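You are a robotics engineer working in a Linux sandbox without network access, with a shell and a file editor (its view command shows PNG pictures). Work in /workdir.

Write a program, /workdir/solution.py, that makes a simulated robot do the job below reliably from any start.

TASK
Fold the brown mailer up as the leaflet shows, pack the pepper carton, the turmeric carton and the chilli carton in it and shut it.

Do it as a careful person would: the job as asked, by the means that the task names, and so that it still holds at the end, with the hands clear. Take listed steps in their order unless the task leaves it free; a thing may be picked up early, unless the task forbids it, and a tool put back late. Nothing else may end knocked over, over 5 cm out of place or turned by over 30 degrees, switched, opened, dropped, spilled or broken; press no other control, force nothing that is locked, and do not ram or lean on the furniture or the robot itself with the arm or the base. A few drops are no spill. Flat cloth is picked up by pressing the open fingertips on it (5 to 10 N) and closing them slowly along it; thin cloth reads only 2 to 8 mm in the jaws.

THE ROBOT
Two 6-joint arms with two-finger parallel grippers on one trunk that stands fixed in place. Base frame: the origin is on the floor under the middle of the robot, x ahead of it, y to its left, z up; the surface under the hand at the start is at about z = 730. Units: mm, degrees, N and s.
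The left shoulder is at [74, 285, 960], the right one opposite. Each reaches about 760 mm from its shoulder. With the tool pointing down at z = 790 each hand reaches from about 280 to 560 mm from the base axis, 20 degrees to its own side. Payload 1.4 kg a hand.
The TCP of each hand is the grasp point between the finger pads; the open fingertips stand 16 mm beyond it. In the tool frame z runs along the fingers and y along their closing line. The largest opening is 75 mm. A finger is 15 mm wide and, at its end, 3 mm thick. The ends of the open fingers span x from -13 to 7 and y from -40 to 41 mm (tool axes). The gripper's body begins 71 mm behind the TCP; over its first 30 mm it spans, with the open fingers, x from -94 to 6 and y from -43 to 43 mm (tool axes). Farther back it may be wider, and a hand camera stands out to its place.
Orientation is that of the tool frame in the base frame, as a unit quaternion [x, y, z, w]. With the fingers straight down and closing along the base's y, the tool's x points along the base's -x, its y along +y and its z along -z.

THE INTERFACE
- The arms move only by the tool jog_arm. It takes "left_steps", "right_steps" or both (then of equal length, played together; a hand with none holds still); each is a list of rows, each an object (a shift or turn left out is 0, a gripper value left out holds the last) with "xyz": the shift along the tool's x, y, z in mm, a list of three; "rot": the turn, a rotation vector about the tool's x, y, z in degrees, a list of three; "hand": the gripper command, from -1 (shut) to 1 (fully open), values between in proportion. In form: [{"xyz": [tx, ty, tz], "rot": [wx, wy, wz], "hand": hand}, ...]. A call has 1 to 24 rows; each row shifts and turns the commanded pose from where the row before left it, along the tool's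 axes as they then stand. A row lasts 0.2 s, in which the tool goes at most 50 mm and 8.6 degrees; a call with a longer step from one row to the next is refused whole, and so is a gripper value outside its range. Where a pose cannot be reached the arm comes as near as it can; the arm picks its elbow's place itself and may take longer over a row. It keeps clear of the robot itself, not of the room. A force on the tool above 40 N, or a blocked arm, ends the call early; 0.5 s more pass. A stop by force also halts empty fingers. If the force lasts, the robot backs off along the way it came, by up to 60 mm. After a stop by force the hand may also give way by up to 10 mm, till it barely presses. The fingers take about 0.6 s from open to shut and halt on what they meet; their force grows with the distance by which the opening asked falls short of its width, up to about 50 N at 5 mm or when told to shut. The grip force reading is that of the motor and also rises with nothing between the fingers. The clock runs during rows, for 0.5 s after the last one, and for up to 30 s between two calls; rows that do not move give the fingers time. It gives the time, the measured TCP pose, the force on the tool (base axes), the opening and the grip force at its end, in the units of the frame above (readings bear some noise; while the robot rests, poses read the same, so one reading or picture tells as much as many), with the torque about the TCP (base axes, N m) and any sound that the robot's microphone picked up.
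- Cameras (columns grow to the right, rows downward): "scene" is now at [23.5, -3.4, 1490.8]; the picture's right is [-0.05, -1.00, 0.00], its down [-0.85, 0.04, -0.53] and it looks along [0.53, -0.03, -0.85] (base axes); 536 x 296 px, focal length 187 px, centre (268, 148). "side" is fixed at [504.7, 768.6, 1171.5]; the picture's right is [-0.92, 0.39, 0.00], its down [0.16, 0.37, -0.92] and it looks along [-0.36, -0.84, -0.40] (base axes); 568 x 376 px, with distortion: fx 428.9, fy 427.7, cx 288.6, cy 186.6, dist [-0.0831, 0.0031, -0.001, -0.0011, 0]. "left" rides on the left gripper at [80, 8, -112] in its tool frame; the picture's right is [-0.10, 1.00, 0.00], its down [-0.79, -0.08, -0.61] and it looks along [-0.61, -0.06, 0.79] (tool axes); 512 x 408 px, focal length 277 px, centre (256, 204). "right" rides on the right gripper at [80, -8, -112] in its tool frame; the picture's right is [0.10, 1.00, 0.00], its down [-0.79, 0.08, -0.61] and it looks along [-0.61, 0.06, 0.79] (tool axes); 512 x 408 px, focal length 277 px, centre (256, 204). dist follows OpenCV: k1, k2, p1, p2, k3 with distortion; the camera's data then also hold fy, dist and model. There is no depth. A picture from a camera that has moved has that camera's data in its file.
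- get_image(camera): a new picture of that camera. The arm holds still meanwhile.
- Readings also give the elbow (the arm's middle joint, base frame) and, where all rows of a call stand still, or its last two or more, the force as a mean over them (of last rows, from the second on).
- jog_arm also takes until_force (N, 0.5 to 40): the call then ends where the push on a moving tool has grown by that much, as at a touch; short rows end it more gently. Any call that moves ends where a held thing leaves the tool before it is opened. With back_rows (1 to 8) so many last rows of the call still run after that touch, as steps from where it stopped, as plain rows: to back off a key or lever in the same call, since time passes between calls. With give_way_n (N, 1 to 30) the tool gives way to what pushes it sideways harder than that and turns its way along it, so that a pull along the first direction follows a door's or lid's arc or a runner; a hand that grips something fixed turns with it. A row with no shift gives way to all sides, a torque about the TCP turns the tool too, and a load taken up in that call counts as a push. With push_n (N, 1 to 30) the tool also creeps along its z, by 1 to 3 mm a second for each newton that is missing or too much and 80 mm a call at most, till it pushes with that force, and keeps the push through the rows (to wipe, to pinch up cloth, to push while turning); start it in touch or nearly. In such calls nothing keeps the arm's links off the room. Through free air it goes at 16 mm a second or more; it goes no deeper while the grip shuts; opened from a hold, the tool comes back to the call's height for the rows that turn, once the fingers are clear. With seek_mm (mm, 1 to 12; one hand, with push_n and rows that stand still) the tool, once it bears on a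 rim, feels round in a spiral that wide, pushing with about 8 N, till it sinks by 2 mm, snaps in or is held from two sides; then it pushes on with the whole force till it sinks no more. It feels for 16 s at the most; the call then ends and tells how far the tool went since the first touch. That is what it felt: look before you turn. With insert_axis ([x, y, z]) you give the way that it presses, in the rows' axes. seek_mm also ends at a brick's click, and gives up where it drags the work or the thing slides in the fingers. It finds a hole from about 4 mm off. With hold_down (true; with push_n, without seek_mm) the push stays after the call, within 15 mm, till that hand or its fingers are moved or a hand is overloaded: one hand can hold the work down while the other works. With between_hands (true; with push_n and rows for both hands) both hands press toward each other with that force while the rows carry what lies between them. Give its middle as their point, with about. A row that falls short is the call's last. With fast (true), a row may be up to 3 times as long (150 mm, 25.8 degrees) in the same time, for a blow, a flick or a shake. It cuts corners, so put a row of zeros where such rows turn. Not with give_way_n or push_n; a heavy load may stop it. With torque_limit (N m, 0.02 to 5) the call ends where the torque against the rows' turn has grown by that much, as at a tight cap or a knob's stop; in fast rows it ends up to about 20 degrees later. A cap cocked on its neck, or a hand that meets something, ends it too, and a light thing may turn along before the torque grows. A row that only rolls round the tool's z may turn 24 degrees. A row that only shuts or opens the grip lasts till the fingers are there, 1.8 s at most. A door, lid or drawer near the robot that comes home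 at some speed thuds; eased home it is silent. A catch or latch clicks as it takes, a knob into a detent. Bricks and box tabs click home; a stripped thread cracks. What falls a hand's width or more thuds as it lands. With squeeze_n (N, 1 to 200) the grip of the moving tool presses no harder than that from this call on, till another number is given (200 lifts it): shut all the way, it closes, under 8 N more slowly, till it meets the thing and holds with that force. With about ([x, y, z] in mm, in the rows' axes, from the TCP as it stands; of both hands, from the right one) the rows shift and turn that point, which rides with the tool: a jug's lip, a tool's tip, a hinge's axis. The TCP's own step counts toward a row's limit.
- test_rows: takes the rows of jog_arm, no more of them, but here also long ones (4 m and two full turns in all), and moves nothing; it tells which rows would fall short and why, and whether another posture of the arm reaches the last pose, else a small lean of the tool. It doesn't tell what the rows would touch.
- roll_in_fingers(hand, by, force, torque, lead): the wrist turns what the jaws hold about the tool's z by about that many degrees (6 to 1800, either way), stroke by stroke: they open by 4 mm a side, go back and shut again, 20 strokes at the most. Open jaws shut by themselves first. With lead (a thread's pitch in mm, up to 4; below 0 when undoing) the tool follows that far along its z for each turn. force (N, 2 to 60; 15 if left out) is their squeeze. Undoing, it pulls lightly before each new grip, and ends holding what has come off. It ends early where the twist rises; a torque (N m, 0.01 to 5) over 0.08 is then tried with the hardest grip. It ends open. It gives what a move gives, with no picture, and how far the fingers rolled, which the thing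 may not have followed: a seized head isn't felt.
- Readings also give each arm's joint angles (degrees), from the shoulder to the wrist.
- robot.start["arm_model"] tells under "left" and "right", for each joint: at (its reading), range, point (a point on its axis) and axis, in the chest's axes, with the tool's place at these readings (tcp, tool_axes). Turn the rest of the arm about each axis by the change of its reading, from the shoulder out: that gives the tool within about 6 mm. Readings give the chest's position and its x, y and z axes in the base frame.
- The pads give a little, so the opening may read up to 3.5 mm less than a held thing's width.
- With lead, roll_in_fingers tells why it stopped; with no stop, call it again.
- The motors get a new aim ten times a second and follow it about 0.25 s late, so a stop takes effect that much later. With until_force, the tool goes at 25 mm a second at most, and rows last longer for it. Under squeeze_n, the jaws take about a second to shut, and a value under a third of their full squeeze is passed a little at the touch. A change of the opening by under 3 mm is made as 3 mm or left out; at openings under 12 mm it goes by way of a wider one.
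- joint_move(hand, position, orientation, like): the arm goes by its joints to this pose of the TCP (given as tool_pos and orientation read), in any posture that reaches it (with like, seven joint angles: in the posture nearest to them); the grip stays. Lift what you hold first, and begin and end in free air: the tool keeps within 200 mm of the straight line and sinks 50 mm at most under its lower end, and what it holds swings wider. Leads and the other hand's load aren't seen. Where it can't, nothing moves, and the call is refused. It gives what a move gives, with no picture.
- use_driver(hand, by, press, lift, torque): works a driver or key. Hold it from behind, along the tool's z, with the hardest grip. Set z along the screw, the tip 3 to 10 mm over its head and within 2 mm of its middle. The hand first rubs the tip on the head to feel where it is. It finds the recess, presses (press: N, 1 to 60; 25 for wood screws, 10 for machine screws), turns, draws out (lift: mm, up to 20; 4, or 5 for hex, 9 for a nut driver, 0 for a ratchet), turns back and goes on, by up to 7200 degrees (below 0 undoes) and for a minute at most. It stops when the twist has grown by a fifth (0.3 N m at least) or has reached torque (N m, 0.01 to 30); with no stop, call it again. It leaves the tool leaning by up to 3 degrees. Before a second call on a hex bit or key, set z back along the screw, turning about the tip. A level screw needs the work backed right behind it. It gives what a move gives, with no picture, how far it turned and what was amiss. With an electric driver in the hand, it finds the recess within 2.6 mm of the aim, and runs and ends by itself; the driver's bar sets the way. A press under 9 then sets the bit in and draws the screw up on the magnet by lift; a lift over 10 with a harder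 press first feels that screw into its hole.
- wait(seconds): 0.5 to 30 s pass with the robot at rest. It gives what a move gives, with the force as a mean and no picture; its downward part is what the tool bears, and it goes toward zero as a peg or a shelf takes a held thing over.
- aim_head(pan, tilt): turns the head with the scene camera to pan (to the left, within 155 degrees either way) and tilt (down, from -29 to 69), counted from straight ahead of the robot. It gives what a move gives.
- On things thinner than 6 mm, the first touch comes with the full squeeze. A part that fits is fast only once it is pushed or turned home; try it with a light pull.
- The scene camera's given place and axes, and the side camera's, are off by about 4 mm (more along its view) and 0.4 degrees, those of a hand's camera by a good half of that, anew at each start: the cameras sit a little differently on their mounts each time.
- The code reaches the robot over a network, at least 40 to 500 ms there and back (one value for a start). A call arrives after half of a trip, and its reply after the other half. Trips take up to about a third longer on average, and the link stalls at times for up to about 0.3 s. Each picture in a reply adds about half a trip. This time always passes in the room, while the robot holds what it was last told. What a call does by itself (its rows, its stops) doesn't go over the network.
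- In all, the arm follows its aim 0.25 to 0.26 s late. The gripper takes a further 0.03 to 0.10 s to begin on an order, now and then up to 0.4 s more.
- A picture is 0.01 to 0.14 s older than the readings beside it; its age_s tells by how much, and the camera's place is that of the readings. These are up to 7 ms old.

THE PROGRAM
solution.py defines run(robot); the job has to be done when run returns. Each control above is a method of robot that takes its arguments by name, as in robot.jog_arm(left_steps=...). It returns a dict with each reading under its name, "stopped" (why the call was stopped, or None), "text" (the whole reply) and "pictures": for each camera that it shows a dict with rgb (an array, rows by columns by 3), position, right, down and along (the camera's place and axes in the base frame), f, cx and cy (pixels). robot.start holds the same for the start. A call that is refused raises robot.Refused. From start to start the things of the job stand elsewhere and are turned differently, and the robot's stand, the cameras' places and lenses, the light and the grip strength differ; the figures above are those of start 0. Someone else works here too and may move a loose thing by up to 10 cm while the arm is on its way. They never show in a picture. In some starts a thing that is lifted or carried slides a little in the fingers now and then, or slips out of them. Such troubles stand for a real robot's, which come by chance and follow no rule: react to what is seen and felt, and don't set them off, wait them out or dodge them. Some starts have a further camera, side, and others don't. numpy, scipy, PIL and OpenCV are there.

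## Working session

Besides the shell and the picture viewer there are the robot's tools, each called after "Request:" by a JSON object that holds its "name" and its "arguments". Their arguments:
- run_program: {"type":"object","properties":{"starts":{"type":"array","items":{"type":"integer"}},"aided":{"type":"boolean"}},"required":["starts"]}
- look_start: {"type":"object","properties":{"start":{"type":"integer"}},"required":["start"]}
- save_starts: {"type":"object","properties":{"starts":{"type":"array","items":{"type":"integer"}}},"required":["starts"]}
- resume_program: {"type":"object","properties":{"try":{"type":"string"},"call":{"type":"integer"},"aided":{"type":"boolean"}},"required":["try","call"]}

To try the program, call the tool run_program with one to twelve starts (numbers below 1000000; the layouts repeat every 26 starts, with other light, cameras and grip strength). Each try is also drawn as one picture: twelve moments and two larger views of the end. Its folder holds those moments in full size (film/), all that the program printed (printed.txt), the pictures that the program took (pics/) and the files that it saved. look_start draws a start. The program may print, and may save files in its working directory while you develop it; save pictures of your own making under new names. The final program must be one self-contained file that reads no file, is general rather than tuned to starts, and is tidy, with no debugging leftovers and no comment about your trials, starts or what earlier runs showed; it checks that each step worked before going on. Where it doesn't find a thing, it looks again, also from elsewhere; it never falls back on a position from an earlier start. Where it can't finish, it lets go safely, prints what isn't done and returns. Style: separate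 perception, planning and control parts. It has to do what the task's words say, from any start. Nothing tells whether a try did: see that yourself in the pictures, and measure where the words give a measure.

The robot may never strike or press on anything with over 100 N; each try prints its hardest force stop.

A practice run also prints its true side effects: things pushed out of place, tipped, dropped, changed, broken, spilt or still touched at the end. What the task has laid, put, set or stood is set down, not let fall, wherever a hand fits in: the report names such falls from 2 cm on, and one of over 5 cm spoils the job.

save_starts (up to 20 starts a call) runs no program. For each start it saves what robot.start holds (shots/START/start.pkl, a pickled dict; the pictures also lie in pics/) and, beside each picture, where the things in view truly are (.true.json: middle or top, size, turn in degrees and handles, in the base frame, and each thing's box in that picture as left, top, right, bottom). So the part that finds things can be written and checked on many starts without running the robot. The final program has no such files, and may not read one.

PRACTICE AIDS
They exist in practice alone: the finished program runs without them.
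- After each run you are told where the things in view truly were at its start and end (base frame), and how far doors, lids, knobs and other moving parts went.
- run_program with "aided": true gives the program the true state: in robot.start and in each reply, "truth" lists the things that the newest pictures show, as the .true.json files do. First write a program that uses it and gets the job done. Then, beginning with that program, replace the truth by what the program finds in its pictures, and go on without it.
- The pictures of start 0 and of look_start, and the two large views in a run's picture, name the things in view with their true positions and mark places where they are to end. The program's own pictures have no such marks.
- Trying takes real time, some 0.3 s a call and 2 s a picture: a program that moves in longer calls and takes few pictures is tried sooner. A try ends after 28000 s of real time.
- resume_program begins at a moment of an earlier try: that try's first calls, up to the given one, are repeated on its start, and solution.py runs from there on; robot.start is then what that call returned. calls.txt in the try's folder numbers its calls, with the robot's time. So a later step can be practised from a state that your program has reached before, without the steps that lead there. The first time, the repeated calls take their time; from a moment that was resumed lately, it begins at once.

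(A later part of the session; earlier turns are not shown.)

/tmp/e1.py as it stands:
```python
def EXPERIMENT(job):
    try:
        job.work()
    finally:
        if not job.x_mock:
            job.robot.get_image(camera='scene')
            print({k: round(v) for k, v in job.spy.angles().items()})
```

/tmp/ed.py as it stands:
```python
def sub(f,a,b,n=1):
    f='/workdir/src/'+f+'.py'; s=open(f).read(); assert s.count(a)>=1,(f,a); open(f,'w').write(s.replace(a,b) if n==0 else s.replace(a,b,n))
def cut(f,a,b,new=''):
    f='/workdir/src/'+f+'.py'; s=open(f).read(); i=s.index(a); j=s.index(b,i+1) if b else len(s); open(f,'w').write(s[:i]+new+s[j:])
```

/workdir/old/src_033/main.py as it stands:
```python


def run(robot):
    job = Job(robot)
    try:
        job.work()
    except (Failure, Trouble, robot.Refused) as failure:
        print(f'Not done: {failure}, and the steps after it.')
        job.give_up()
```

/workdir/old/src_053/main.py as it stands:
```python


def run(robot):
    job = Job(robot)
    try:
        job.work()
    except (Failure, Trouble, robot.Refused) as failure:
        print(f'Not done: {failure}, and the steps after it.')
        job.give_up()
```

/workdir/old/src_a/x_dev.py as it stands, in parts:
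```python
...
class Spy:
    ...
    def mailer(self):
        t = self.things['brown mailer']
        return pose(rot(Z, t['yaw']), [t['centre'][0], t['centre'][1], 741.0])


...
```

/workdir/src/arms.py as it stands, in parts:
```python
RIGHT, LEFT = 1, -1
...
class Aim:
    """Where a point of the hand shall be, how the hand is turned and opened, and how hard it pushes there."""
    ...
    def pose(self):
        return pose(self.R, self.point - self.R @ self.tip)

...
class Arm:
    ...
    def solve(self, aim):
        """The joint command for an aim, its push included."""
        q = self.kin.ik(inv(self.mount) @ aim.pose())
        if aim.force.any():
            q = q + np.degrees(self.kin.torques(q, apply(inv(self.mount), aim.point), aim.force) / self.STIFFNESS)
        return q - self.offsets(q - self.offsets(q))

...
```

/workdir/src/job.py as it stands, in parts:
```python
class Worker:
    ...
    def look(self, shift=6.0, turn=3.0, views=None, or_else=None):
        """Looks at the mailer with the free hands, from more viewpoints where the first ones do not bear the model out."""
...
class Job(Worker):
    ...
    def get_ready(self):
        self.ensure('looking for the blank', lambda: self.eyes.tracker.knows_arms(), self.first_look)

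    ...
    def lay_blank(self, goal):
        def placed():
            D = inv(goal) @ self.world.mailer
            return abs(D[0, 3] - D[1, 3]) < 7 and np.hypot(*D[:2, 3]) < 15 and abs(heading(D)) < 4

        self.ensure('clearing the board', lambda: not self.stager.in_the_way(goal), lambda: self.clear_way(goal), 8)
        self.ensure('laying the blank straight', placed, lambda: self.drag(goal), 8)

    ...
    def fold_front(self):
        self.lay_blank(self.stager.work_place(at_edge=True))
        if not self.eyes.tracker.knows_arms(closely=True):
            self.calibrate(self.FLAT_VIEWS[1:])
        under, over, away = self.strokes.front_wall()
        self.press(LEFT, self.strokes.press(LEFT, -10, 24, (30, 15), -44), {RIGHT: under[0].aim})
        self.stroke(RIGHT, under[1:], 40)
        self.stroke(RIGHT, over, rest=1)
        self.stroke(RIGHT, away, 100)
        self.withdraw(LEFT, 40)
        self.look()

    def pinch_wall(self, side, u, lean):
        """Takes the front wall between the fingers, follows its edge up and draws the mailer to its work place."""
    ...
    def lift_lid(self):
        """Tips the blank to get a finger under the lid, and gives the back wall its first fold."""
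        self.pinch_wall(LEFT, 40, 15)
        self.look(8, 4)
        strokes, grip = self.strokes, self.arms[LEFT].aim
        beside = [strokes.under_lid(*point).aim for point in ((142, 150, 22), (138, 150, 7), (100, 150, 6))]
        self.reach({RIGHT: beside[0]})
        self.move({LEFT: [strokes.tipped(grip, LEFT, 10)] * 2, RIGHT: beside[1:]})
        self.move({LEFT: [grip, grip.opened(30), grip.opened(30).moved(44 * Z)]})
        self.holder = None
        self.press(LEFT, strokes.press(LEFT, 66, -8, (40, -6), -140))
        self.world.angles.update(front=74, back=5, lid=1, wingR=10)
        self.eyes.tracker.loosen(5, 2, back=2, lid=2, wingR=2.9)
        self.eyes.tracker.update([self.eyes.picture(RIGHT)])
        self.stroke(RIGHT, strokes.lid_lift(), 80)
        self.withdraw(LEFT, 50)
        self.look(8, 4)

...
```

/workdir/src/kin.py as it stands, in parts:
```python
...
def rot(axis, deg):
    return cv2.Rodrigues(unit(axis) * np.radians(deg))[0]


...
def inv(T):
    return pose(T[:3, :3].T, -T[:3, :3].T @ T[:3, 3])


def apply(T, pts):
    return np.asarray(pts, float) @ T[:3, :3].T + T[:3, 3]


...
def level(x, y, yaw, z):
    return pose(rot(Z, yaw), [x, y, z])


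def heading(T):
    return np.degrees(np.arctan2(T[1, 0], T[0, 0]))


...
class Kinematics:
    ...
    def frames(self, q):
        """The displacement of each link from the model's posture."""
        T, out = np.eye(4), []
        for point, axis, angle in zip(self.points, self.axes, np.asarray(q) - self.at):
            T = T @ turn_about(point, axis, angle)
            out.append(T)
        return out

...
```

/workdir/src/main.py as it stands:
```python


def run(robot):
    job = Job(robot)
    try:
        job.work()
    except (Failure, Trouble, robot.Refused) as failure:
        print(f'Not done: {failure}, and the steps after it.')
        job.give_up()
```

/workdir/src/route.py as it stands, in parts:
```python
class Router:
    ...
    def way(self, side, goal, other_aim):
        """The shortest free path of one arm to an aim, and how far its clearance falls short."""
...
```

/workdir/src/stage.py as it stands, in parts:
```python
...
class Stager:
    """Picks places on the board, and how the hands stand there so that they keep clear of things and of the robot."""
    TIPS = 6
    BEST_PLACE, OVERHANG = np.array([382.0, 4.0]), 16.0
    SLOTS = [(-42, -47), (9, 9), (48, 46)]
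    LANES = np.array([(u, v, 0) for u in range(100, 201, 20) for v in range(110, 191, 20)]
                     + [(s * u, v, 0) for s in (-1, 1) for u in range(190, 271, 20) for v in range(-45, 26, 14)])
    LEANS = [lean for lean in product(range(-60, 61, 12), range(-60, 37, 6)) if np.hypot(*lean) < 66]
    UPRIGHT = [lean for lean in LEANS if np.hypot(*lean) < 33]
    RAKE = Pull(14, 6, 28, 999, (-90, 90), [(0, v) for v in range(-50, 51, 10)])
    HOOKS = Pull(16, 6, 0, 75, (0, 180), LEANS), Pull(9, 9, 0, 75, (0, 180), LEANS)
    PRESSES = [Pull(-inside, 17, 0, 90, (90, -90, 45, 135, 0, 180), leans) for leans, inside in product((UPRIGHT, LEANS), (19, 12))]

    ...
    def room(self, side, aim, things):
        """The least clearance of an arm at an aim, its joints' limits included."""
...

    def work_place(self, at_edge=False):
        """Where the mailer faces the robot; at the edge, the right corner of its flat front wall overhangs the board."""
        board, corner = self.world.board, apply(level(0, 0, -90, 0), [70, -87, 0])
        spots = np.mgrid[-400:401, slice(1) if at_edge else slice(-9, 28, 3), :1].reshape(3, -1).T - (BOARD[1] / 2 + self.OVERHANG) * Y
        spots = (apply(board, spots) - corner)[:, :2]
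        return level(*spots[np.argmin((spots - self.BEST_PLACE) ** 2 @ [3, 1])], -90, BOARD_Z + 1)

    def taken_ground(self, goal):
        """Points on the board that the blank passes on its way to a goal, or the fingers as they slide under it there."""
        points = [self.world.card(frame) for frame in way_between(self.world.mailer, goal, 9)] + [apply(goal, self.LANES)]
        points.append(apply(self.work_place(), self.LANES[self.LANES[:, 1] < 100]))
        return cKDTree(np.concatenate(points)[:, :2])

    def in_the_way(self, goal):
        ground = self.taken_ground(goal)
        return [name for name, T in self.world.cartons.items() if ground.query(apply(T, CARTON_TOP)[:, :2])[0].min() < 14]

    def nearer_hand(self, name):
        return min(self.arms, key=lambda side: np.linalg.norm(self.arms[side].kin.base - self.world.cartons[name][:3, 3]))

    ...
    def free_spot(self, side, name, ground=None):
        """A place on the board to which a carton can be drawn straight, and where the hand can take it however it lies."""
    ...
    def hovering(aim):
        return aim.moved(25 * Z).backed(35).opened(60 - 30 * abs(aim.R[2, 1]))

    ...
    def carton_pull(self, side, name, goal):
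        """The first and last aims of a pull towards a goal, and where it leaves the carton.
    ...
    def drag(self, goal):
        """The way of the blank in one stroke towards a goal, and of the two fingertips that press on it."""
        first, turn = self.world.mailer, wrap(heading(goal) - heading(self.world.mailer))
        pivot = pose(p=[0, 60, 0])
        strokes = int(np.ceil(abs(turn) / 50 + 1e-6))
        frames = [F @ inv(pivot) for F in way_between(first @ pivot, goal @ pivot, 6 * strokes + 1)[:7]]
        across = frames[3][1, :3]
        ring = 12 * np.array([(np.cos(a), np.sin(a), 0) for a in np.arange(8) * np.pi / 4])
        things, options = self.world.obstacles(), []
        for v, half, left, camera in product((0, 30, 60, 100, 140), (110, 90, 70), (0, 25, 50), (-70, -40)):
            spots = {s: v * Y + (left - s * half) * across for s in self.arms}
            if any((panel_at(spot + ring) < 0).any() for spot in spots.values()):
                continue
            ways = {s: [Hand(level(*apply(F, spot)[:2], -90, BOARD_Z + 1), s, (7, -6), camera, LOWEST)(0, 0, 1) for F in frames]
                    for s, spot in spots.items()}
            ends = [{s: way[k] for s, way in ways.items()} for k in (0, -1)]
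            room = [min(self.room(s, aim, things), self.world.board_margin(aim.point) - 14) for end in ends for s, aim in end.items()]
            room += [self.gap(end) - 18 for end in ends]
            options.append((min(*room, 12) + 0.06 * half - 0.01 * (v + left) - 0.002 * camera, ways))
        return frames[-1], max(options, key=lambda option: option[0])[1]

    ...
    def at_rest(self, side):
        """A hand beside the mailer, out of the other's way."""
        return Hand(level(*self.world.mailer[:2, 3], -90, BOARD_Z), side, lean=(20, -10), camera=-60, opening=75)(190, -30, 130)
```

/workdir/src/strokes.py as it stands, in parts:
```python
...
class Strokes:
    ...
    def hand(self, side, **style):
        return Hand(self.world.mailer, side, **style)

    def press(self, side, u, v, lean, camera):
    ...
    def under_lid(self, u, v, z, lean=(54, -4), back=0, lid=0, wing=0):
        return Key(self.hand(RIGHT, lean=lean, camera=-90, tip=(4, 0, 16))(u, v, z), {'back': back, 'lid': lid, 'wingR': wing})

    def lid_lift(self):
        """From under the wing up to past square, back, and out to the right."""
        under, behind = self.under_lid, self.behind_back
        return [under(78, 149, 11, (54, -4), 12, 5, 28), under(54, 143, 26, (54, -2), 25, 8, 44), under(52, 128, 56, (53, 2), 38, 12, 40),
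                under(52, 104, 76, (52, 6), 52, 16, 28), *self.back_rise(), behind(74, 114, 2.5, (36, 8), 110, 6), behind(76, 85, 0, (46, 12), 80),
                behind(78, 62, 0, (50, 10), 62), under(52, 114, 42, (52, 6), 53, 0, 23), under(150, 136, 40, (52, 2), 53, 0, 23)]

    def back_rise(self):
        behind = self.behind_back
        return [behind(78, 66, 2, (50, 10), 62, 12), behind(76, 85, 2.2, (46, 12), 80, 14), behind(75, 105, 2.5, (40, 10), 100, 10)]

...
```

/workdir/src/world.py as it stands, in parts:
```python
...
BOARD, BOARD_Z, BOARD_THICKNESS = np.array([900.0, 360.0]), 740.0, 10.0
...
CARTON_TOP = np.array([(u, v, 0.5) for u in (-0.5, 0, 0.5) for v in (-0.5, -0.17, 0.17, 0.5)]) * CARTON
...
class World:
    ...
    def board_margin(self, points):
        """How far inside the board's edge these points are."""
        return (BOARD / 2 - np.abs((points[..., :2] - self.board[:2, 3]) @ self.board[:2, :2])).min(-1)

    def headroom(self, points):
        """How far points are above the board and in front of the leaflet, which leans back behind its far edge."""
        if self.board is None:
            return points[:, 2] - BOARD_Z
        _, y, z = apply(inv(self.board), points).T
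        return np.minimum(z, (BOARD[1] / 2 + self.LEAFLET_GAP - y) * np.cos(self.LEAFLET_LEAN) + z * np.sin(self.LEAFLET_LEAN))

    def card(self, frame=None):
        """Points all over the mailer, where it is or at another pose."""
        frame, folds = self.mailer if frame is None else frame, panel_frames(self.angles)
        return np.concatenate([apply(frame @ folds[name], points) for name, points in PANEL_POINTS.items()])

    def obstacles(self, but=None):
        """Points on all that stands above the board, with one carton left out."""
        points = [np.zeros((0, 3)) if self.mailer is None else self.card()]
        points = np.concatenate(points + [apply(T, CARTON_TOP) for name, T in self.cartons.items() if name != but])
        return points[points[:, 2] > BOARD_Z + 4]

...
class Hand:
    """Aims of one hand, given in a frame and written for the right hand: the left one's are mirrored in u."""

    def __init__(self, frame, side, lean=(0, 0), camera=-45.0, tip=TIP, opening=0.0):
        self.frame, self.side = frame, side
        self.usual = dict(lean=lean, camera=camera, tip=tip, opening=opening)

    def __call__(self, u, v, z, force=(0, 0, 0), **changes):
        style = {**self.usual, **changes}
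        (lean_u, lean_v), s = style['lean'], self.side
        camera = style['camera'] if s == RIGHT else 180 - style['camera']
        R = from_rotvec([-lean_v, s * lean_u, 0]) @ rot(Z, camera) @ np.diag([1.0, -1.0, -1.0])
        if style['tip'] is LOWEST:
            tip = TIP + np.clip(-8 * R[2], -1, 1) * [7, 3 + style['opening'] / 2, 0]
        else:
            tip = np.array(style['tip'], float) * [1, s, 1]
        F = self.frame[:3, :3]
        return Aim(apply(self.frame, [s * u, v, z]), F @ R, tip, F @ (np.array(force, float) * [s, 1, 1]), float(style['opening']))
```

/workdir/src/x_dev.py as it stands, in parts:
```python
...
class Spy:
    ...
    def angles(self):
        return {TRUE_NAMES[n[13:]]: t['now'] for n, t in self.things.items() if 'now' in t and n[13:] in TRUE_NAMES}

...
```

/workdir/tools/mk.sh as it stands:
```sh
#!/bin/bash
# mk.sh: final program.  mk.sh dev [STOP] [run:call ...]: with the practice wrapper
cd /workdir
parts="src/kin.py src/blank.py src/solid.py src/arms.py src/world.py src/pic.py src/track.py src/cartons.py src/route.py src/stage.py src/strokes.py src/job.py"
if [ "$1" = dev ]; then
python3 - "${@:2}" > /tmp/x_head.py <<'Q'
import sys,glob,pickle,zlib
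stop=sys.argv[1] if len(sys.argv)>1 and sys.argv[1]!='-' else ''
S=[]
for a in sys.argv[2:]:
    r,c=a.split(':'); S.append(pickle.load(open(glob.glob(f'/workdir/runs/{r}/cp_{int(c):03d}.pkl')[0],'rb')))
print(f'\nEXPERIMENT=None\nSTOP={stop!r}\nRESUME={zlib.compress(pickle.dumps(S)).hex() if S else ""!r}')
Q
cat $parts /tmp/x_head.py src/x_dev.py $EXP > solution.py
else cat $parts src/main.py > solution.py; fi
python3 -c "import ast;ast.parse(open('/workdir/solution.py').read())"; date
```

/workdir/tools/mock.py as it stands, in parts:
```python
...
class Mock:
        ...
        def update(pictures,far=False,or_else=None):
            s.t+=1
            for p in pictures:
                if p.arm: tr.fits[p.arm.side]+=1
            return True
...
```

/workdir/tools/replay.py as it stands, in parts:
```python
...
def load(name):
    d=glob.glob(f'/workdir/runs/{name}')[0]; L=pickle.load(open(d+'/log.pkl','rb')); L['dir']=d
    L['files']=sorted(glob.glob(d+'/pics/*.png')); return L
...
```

View /workdir/v/lf.png

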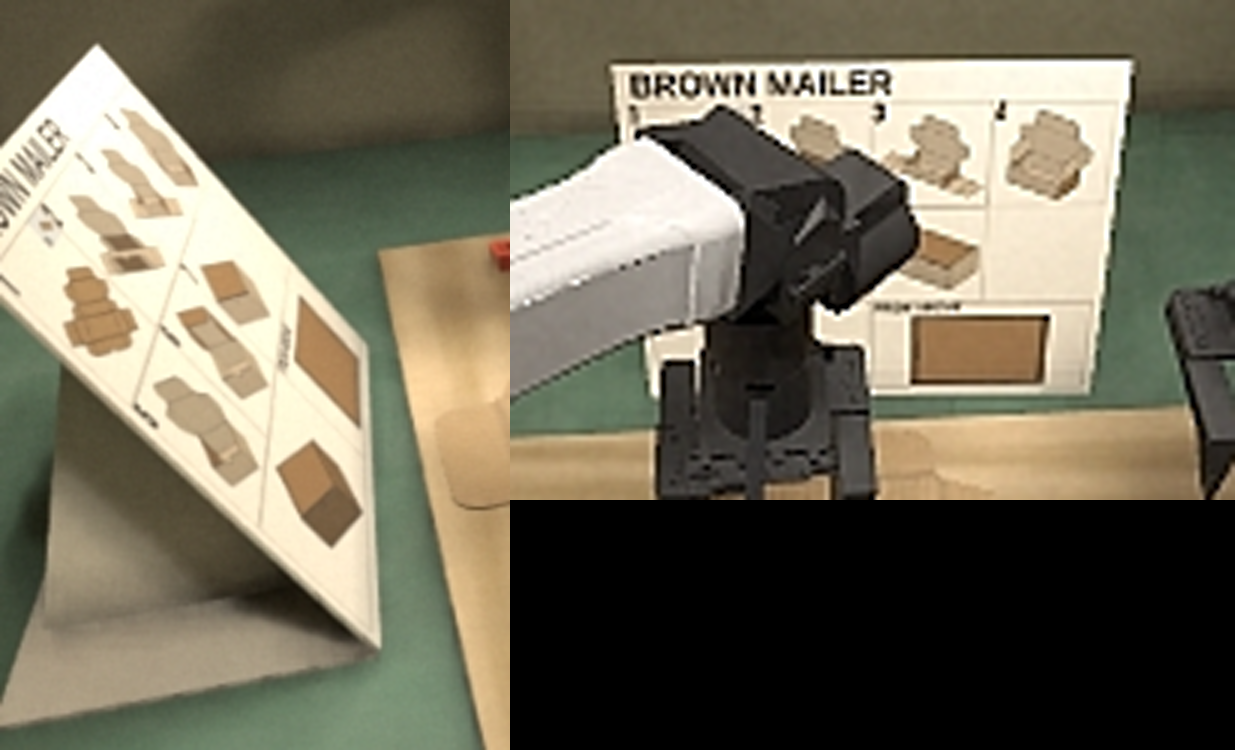

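```bash
cd /workdir; cat > /tmp/lf2.py <<'Q'
import json,cv2,numpy as np
np.set_printoptions(suppress=True,precision=1)
def ray(n,p):
    c=json.load(open(f'shots/0/pics/000_{n}.json'))
    K=np.array([[c['f'],0,c['cx']],[0,c.get('fy',c['f']),c['cy']],[0,0,1]])
    q=cv2.undistortPoints(np.float32([[p]]),K,np.array(c.get('dist',[0]*5),float))[0,0]
    d=q[0]*np.array(c['right'])+q[1]*np.array(c['down'])+np.array(c['along'])
    return np.array(c['position']),d/np.linalg.norm(d)
def plane(n,p,z):
    o,d=ray(n,p); return o+d*(z-o[2])/d[2]
def tri(a,b):
    (o1,d1),(o2,d2)=ray('side',a),ray('scene',b)
    t=np.linalg.lstsq(np.c_[d1,-d2],o2-o1,rcond=None)[0]; return o1+t[0]*d1,o2+t[1]*d2
print(tri((126.2,295.5),(228,143.7)),tri((122.2,195.5),(315.5,143.1)),tri((31.8,94.2),(324.1,76.5)))
print(plane('side',(126.2,295.5),732),plane('side',(122.2,195.5),732),plane('scene',(228,143.7),732),plane('scene',(315.5,143.1),732))
print('board', plane('side',(126,162.5),740),plane('side',(161,329),740),plane('scene',(200,151.5),740),plane('scene',(335,146.5),740))
Q
python3 /tmp/lf2.py
```

```text
(array([527.4, 162.9, 743.4]), array([524.5, 164. , 741.7])) (array([ 507.9, -256.3,  739.1]), array([ 508.6, -256.6,  739.6])) (array([ 657.4, -262.3, 1000.8]), array([ 658.5, -262.4, 1002.1]))
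[528.  146.8 732. ] [ 508.  -273.1  732. ] [531.  166.2 732. ] [ 513.5 -259.1  732. ]
board [ 482.9 -497.   740. ] [486.5 258.5 740. ] [488.2 292.6 740. ] [ 484.6 -345.6  740. ]
```

```bash
cd /workdir/tools; cp -r ../src ../old/src_054; python3 - <<'Q'
from ed import *
# lid lift
sub('strokes','''return [under(78, 149, 11, (54, -4), 12, 5, 28), under(54, 143, 26, (54, -2), 25, 8, 44), under(52, 128, 56, (53, 2), 38, 12, 40),
                under(52, 104, 76, (52, 6), 52, 16, 28), *self.back_rise(), behind(74, 114, 2.5, (36, 8), 110, 6), behind(76, 85, 0, (46, 12), 80),
                behind(78, 62, 0, (50, 10), 62), under(52, 114, 42, (52, 6), 53, 0, 23), under(150, 136, 40, (52, 2), 53, 0, 23)]''',
'''return [under(66, 149, 4.5, (54, -4), 10, 4, 40), under(54, 143, 26, (54, -2), 25, 8, 44), under(52, 128, 56, (53, 2), 38, 12, 40),
                under(52, 104, 76, (52, 6), 52, 16, 28), *self.back_rise(), behind(74, 114, 2.5, (36, 8), 110, 6), behind(76, 85, 0, (46, 12), 80),
                behind(78, 62, 0, (50, 10), 62), under(52, 114, 42, (52, 6), 53, 0, 23), under(150, 136, 40, (52, 2), 53, 0, 23)]''')
sub('job','''        self.pinch_wall(LEFT, 40, 15)
        self.look(8, 4)
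        strokes, grip = self.strokes, self.arms[LEFT].aim
        beside = [strokes.under_lid(*point).aim for point in ((142, 150, 22), (138, 150, 7), (100, 150, 6))]''',
'''        if self.stager.cramped():
            self.lay_blank(self.stager.work_place())
        self.pinch_wall(LEFT, 40, 15)
        self.look(8, 4)
        strokes, grip, wing = self.strokes, self.arms[LEFT].aim, max(self.world.angles['wingR'], 10)
        beside = [strokes.under_lid(*point).aim for point in ((142, 150, 22), (138, 150, 7), (100 if wing < 20 else 68, 150, 6))]''')
sub('job','''self.world.angles.update(front=74, back=5, lid=1, wingR=10)''','''self.world.angles.update(front=74, back=5, lid=1, wingR=wing)''')
sub('job','''            D = inv(goal) @ self.world.mailer
            return abs(D[0, 3] - D[1, 3]) < 7 and np.hypot(*D[:2, 3]) < 15 and abs(heading(D)) < 4
''','''            off = apply(self.world.mailer, self.stager.CORNER) - apply(goal, self.stager.CORNER)
            return abs(off @ self.world.board[:3, 1]) < 5 and np.linalg.norm(off) < 18 and abs(heading(inv(goal) @ self.world.mailer)) < 5
''')
sub('job','self.lay_blank(self.stager.work_place(at_edge=True))','self.lay_blank(self.stager.edge_place())')
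# world
sub('world','''        """How far points are above the board and in front of the leaflet, which leans back behind its far edge."""
        if self.board is None:
            return points[:, 2] - BOARD_Z
        _, y, z = apply(inv(self.board), points).T
        return np.minimum(z, (BOARD[1] / 2 + self.LEAFLET_GAP - y) * np.cos(self.LEAFLET_LEAN) + z * np.sin(self.LEAFLET_LEAN))
''','''        """How far points are above the board and in front of the leaflet."""
        height = points[:, 2] - BOARD_Z
        return height if self.board is None else np.minimum(height, self.before_leaflet(points) * np.cos(self.LEAFLET_LEAN))

    def before_leaflet(self, points):
        """How far points could go before they meet the leaflet, which leans back behind the board's far edge."""
        _, y, z = apply(inv(self.board), points).T
        return BOARD[1] / 2 + self.LEAFLET_GAP - y + z * np.tan(self.LEAFLET_LEAN)
''')
sub('world','''    def obstacles(self, but=None):
        """Points on all that stands above the board, with one carton left out."""
        points = [np.zeros((0, 3)) if self.mailer is None else self.card()]''','''    def obstacles(self, but=None, frame=None):
        """Points on all that stands above the board; one carton may be left out, and the mailer put elsewhere."""
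        points = [np.zeros((0, 3)) if self.mailer is None else self.card(frame)]''')
sub('world','''        F = self.frame[:3, :3]
        return Aim(apply(self.frame, [s * u, v, z]), F @ R, tip, F @ (np.array(force, float) * [s, 1, 1]), float(style['opening']))''',
'''        F = self.frame[:3, :3]
        flip = [1, np.sign(np.linalg.det(F)), 1]
        return Aim(apply(self.frame, [s * u, v, z]), F @ R * flip, tip * flip, F @ (np.array(force, float) * [s, 1, 1]), float(style['opening']))''')
sub('world','''    """Aims of one hand, given in a frame and written for the right hand: the left one's are mirrored in u."""''','''    """Aims of one hand, written for the right one: the left one's are mirrored in u. The frame may be a mirror image too."""''')
sub('strokes','''        return Hand(self.world.mailer, side, **style)
''','''        """A hand on its own side of the mailer, whichever way that faces."""
        return Hand(self.world.mailer * [-np.sign(self.world.mailer[1, 0]), 1, 1, 1], side, **style)
''')
cut('stage','''    def work_place(self, at_edge=False):''','''    def taken_ground''','''    def best_place(self, insets):
        """Where the mailer faces the robot, with a corner of its flat front wall one of these ways inside the board's near edge."""
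        spots = [(along, inset - BOARD[1] / 2, 0) for along in range(-400, 401) for inset in insets]
        spots = (apply(self.world.board, np.array(spots)) - apply(level(0, 0, -90, 0), self.CORNER))[:, :2]
        return level(*spots[np.argmin((spots - self.BEST_PLACE) ** 2 @ [3, 1])], -90, BOARD_Z + 1)

    def cramped(self):
        """Whether the board's near edge lies under the robot's platform, where no finger gets at it."""
        return self.best_place([0])[0, 3] < 300

    def off_leaflet(self, frame, points):
        """A pose of the mailer, drawn back as far as these points of it need."""
        return pose(p=min(self.world.before_leaflet(points).min() - 8, 0) * self.world.board[:3, 1]) @ frame

    def edge_place(self):
        """Where a corner of the flat front wall overhangs the board: its near edge if that is free, else its far one."""
        if not self.cramped():
            return self.best_place([-self.OVERHANG])
        along = apply(inv(self.world.board), [*self.BEST_PLACE, 0])[0]
        return self.world.board @ pose(rot(Z, 180), [along, BOARD[1] / 2 + self.CORNER[1] + 2, 1])

    def work_place(self):
        """Where the mailer faces the robot, with room behind it for its lid and for a hand."""
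        if not self.cramped():
            return self.best_place(range(-25, 12, 3))
        best = level(*self.BEST_PLACE, -90, BOARD_Z + 1)
        return self.off_leaflet(best, apply(best, np.outer([236 if self.world.angles['back'] < 30 else 160], Y)))

''')
sub('stage','''    BEST_PLACE, OVERHANG = np.array([382.0, 4.0]), 16.0
''','''    BEST_PLACE, CORNER, OVERHANG = np.array([382.0, 4.0]), np.array([70.0, -87.0, 0.0]), 16.0
''')
sub('stage','''        across = frames[3][1, :3]
''','''        frames = [first] + [self.off_leaflet(F, self.world.card(F)) for F in frames[1:]]
        across = frames[3][1, :3]
''')
sub('stage','''        things, options = self.world.obstacles(), []
        for v, half''','''        things, options = [self.world.obstacles(frame=frames[k]) for k in (0, -1)], []
        for v, half''')
sub('stage','''room = [min(self.room(s, aim, things), self.world.board_margin(aim.point) - 14) for end in ends for s, aim in end.items()]''',
'''room = [min(self.room(s, aim, near), self.world.board_margin(aim.point) - 14) for end, near in zip(ends, things) for s, aim in end.items()]''')
Q
cat ed.py; cd ..; EXP=/tmp/e1.py tools/mk.sh dev; ALL=1 START=0 python3 tools/mock.py 2>&1 | cut -c1-200 | head -120
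```

```text
def sub(f,a,b,n=1):
    f='/workdir/src/'+f+'.py'; s=open(f).read(); assert s.count(a)>=1,(f,a); open(f,'w').write(s.replace(a,b) if n==0 else s.replace(a,b,n))
def cut(f,a,b,new=''):
    f='/workdir/src/'+f+'.py'; s=open(f).read(); i=s.index(a); j=s.index(b,i+1) if b else len(s); open(f,'w').write(s[:i]+new+s[j:])
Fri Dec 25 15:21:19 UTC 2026
######## start 0
== looking for the blank
== folding the front wall up
== clearing the board
    TROUBLE no free way (34 mm short)
While clearing the board: no free way (34 mm short).
== clearing the board
    TROUBLE no free way (34 mm short)
While clearing the board: no free way (34 mm short).
== clearing the board
    TROUBLE no free way (34 mm short)
While clearing the board: no free way (34 mm short).
== clearing the board
    TROUBLE no free way (34 mm short)
While clearing the board: no free way (34 mm short).
== clearing the board
    TROUBLE no free way (34 mm short)
While clearing the board: no free way (34 mm short).
== clearing the board
    TROUBLE no free way (34 mm short)
While clearing the board: no free way (34 mm short).
== clearing the board
    TROUBLE no free way (34 mm short)
While clearing the board: no free way (34 mm short).
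== clearing the board
    TROUBLE no free way (34 mm short)
While clearing the board: no free way (34 mm short).
CRASH ensure:1874 < ensure:2462 < lay_blank:1911 < fold_front:1934 < action2:2456 < ensure:1869 Failure('clearing the board')
cpu 14
```

```bash
cd /workdir; cat > /tmp/e2.py <<'Q'
def EXPERIMENT(job):
    job.get_ready()
    st=job.stager; w=job.world
    print(st.cramped(), st.edge_place()[:3,3], heading(st.edge_place()), st.work_place()[:3,3])
    goal=st.edge_place(); g=st.taken_ground(goal)
    for n,T in w.cartons.items(): print(n,T[:2,3],g.query(apply(T,CARTON_TOP)[:,:2])[0].min())
    name=st.in_the_way(goal)[0]; side=st.nearer_hand(name); spot=st.free_spot(side,name,g); print(name,side,spot)
    first,last,end=st.carton_pull(side,name,spot); print(first.point,first.R,last.point,end)
    for a in (first,st.hovering(first)): print(job.arms[side].solve(a), st.room(side,a,w.obstacles()))
    print(job.arms[side].solve(job.arms[side].aim))
    for s,a in ((side,st.hovering(first)),(-side,st.at_rest(-side))):
        print(s,job.router.way(s,a,job.arms[-s].aim)[1], st.room(s,a,w.obstacles()))
Q
EXP=/tmp/e2.py tools/mk.sh dev; ALL=1 START=0 python3 tools/mock.py 2>&1 | cut -c1-200 | head -120
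```

```text
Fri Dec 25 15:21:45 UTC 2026
######## start 0
== looking for the blank
True [400.   4. 741.] 90.0 [269.6   4.  741. ]
pepper [276. 310.] 1.4337586018831299
turmeric [ 217. -333.] 43.75650195741164
chilli [ 354. -392.] 103.54029942133901
pepper -1 [350. 330.]
[242.8 301.  746. ] [[-0.9 -0.3 -0.3]
 [-0.2  1.  -0.1]
 [ 0.3 -0.  -0.9]] [328.8 324.3 746. ] [350. 330.]
[ -5.5  32.4 127.3  40.1  86.7   9.1] 8.260502407536167
[ -5.9  24.  121.8  53.9  86.8   8.7] 49.765106068900174
[ 48.8  10.6 118.9  37.5  97.2 -42. ]
-1 0.0 49.765106068900174
1 33.58311272314343 -28.583112723143508
ALL DONE 16.19999999999999
cpu 1
```

```bash
cd /workdir/tools; python3 - <<'Q'
from ed import *
sub('stage','''        return Hand(level(*self.world.mailer[:2, 3], -90, BOARD_Z), side, lean=(20, -10), camera=-60, opening=75)(190, -30, 130)''',
'''        x, y = self.world.mailer[:2, 3]
        return Hand(level(max(x, 345), y, -90, BOARD_Z), side, lean=(20, -10), camera=-60, opening=75)(190, -30, 130)''')
Q
cd ..; EXP=/tmp/e1.py tools/mk.sh dev; ALL=1 START=0 python3 tools/mock.py 2>&1 | cut -c1-200 | head -120
```

```text
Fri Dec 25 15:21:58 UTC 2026
######## start 0
== looking for the blank
== folding the front wall up
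== clearing the board
  26s clear_way/pull_carton  l[pepper:f1:3] 
  28s clear_way/pull_carton  l[pepper:f0:3] 
== laying the blank straight
== laying the blank straight
== laying the blank straight
== laying the blank straight
    TROUBLE the right hand does not reach [514. -66. 759.]
While folding the front wall up: the right hand does not reach [514. -66. 759.].
== folding the front wall up
    TROUBLE the right hand does not reach [514. -66. 759.]
While folding the front wall up: the right hand does not reach [514. -66. 759.].
== folding the front wall up
    TROUBLE the right hand does not reach [514. -66. 759.]
While folding the front wall up: the right hand does not reach [514. -66. 759.].
CRASH ensure:1875 < ensure:2463 < work:1887 < EXPERIMENT:2492 < run:2482 Failure('folding the front wall up')
cpu 6
```

```bash
cd /workdir && ls && ls src old runs | head -100 && wc -l src/*.py main.py 2>/dev/null; cat tools/mk.sh
```

```text
old
pics
runs
shots
solution.py
src
start0
tools
v
old:
e1.py
e2.py
e3.py
e4.py
src_033
src_053
src_054
src_a
x_base.py
x_cal1.py
x_ops.py
x_ops1.py
x_ops2.py
x_run.py
x_steps.py
x_survey.py

runs:
003_start0
004_start1
005_start1
006_start1
007_start1
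008_start1
009_start1
010_start1
011_start1
012_start1
013_start1
014_start1
015_start1
016_start1
017_start1
018_start1
019_start1
020_start1
021_start1
022_start1
023_start1
024_start1
025_start1
026_start1
027_start1
028_start1
029_start1
030_start1
031_start1
032_start0
032_start10
032_start13
032_start18
033_start1
033_start12
033_start3
033_start7
034_start1
034_start10
034_start6
034_start7
035_start7
036_start1
037_start1
037_start10
037_start6
037_start7
038_start1
038_start14
038_start6
038_start7
039_start1
039_start14
039_start6
039_start7
040_start7
041_start7
042_start17
042_start2
042_start6
042_start7
043_start7
044_start1
044_start10
044_start15
044_start20
044_start3
044_start5
044_start7
044_start8
045_start15
046_start1
047_start28
047_start29
047_start31
047_start32
047_start33
047_start36
047_start39
047_start40
047_start41
   222 src/arms.py
    58 src/blank.py
   108 src/cartons.py
   587 src/job.py
   151 src/kin.py
     9 src/main.py
   123 src/pic.py
    90 src/route.py
    71 src/solid.py
   220 src/stage.py
   191 src/strokes.py
   368 src/track.py
   108 src/world.py
   188 src/x_dev.py
  2494 total
#!/bin/bash
# mk.sh: final program.  mk.sh dev [STOP] [run:call ...]: with the practice wrapper
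cd /workdir
parts="src/kin.py src/blank.py src/solid.py src/arms.py src/world.py src/pic.py src/track.py src/cartons.py src/route.py src/stage.py src/strokes.py src/job.py"
if [ "$1" = dev ]; then
python3 - "${@:2}" > /tmp/x_head.py <<'Q'
import sys,glob,pickle,zlib
stop=sys.argv[1] if len(sys.argv)>1 and sys.argv[1]!='-' else ''
S=[]
for a in sys.argv[2:]:
    r,c=a.split(':'); S.append(pickle.load(open(glob.glob(f'/workdir/runs/{r}/cp_{int(c):03d}.pkl')[0],'rb')))
print(f'\nEXPERIMENT=None\nSTOP={stop!r}\nRESUME={zlib.compress(pickle.dumps(S)).hex() if S else ""!r}')
Q
cat $parts /tmp/x_head.py src/x_dev.py $EXP > solution.py
else cat $parts src/main.py > solution.py; fi
python3 -c "import ast;ast.parse(open('/workdir/solution.py').read())"; date
```

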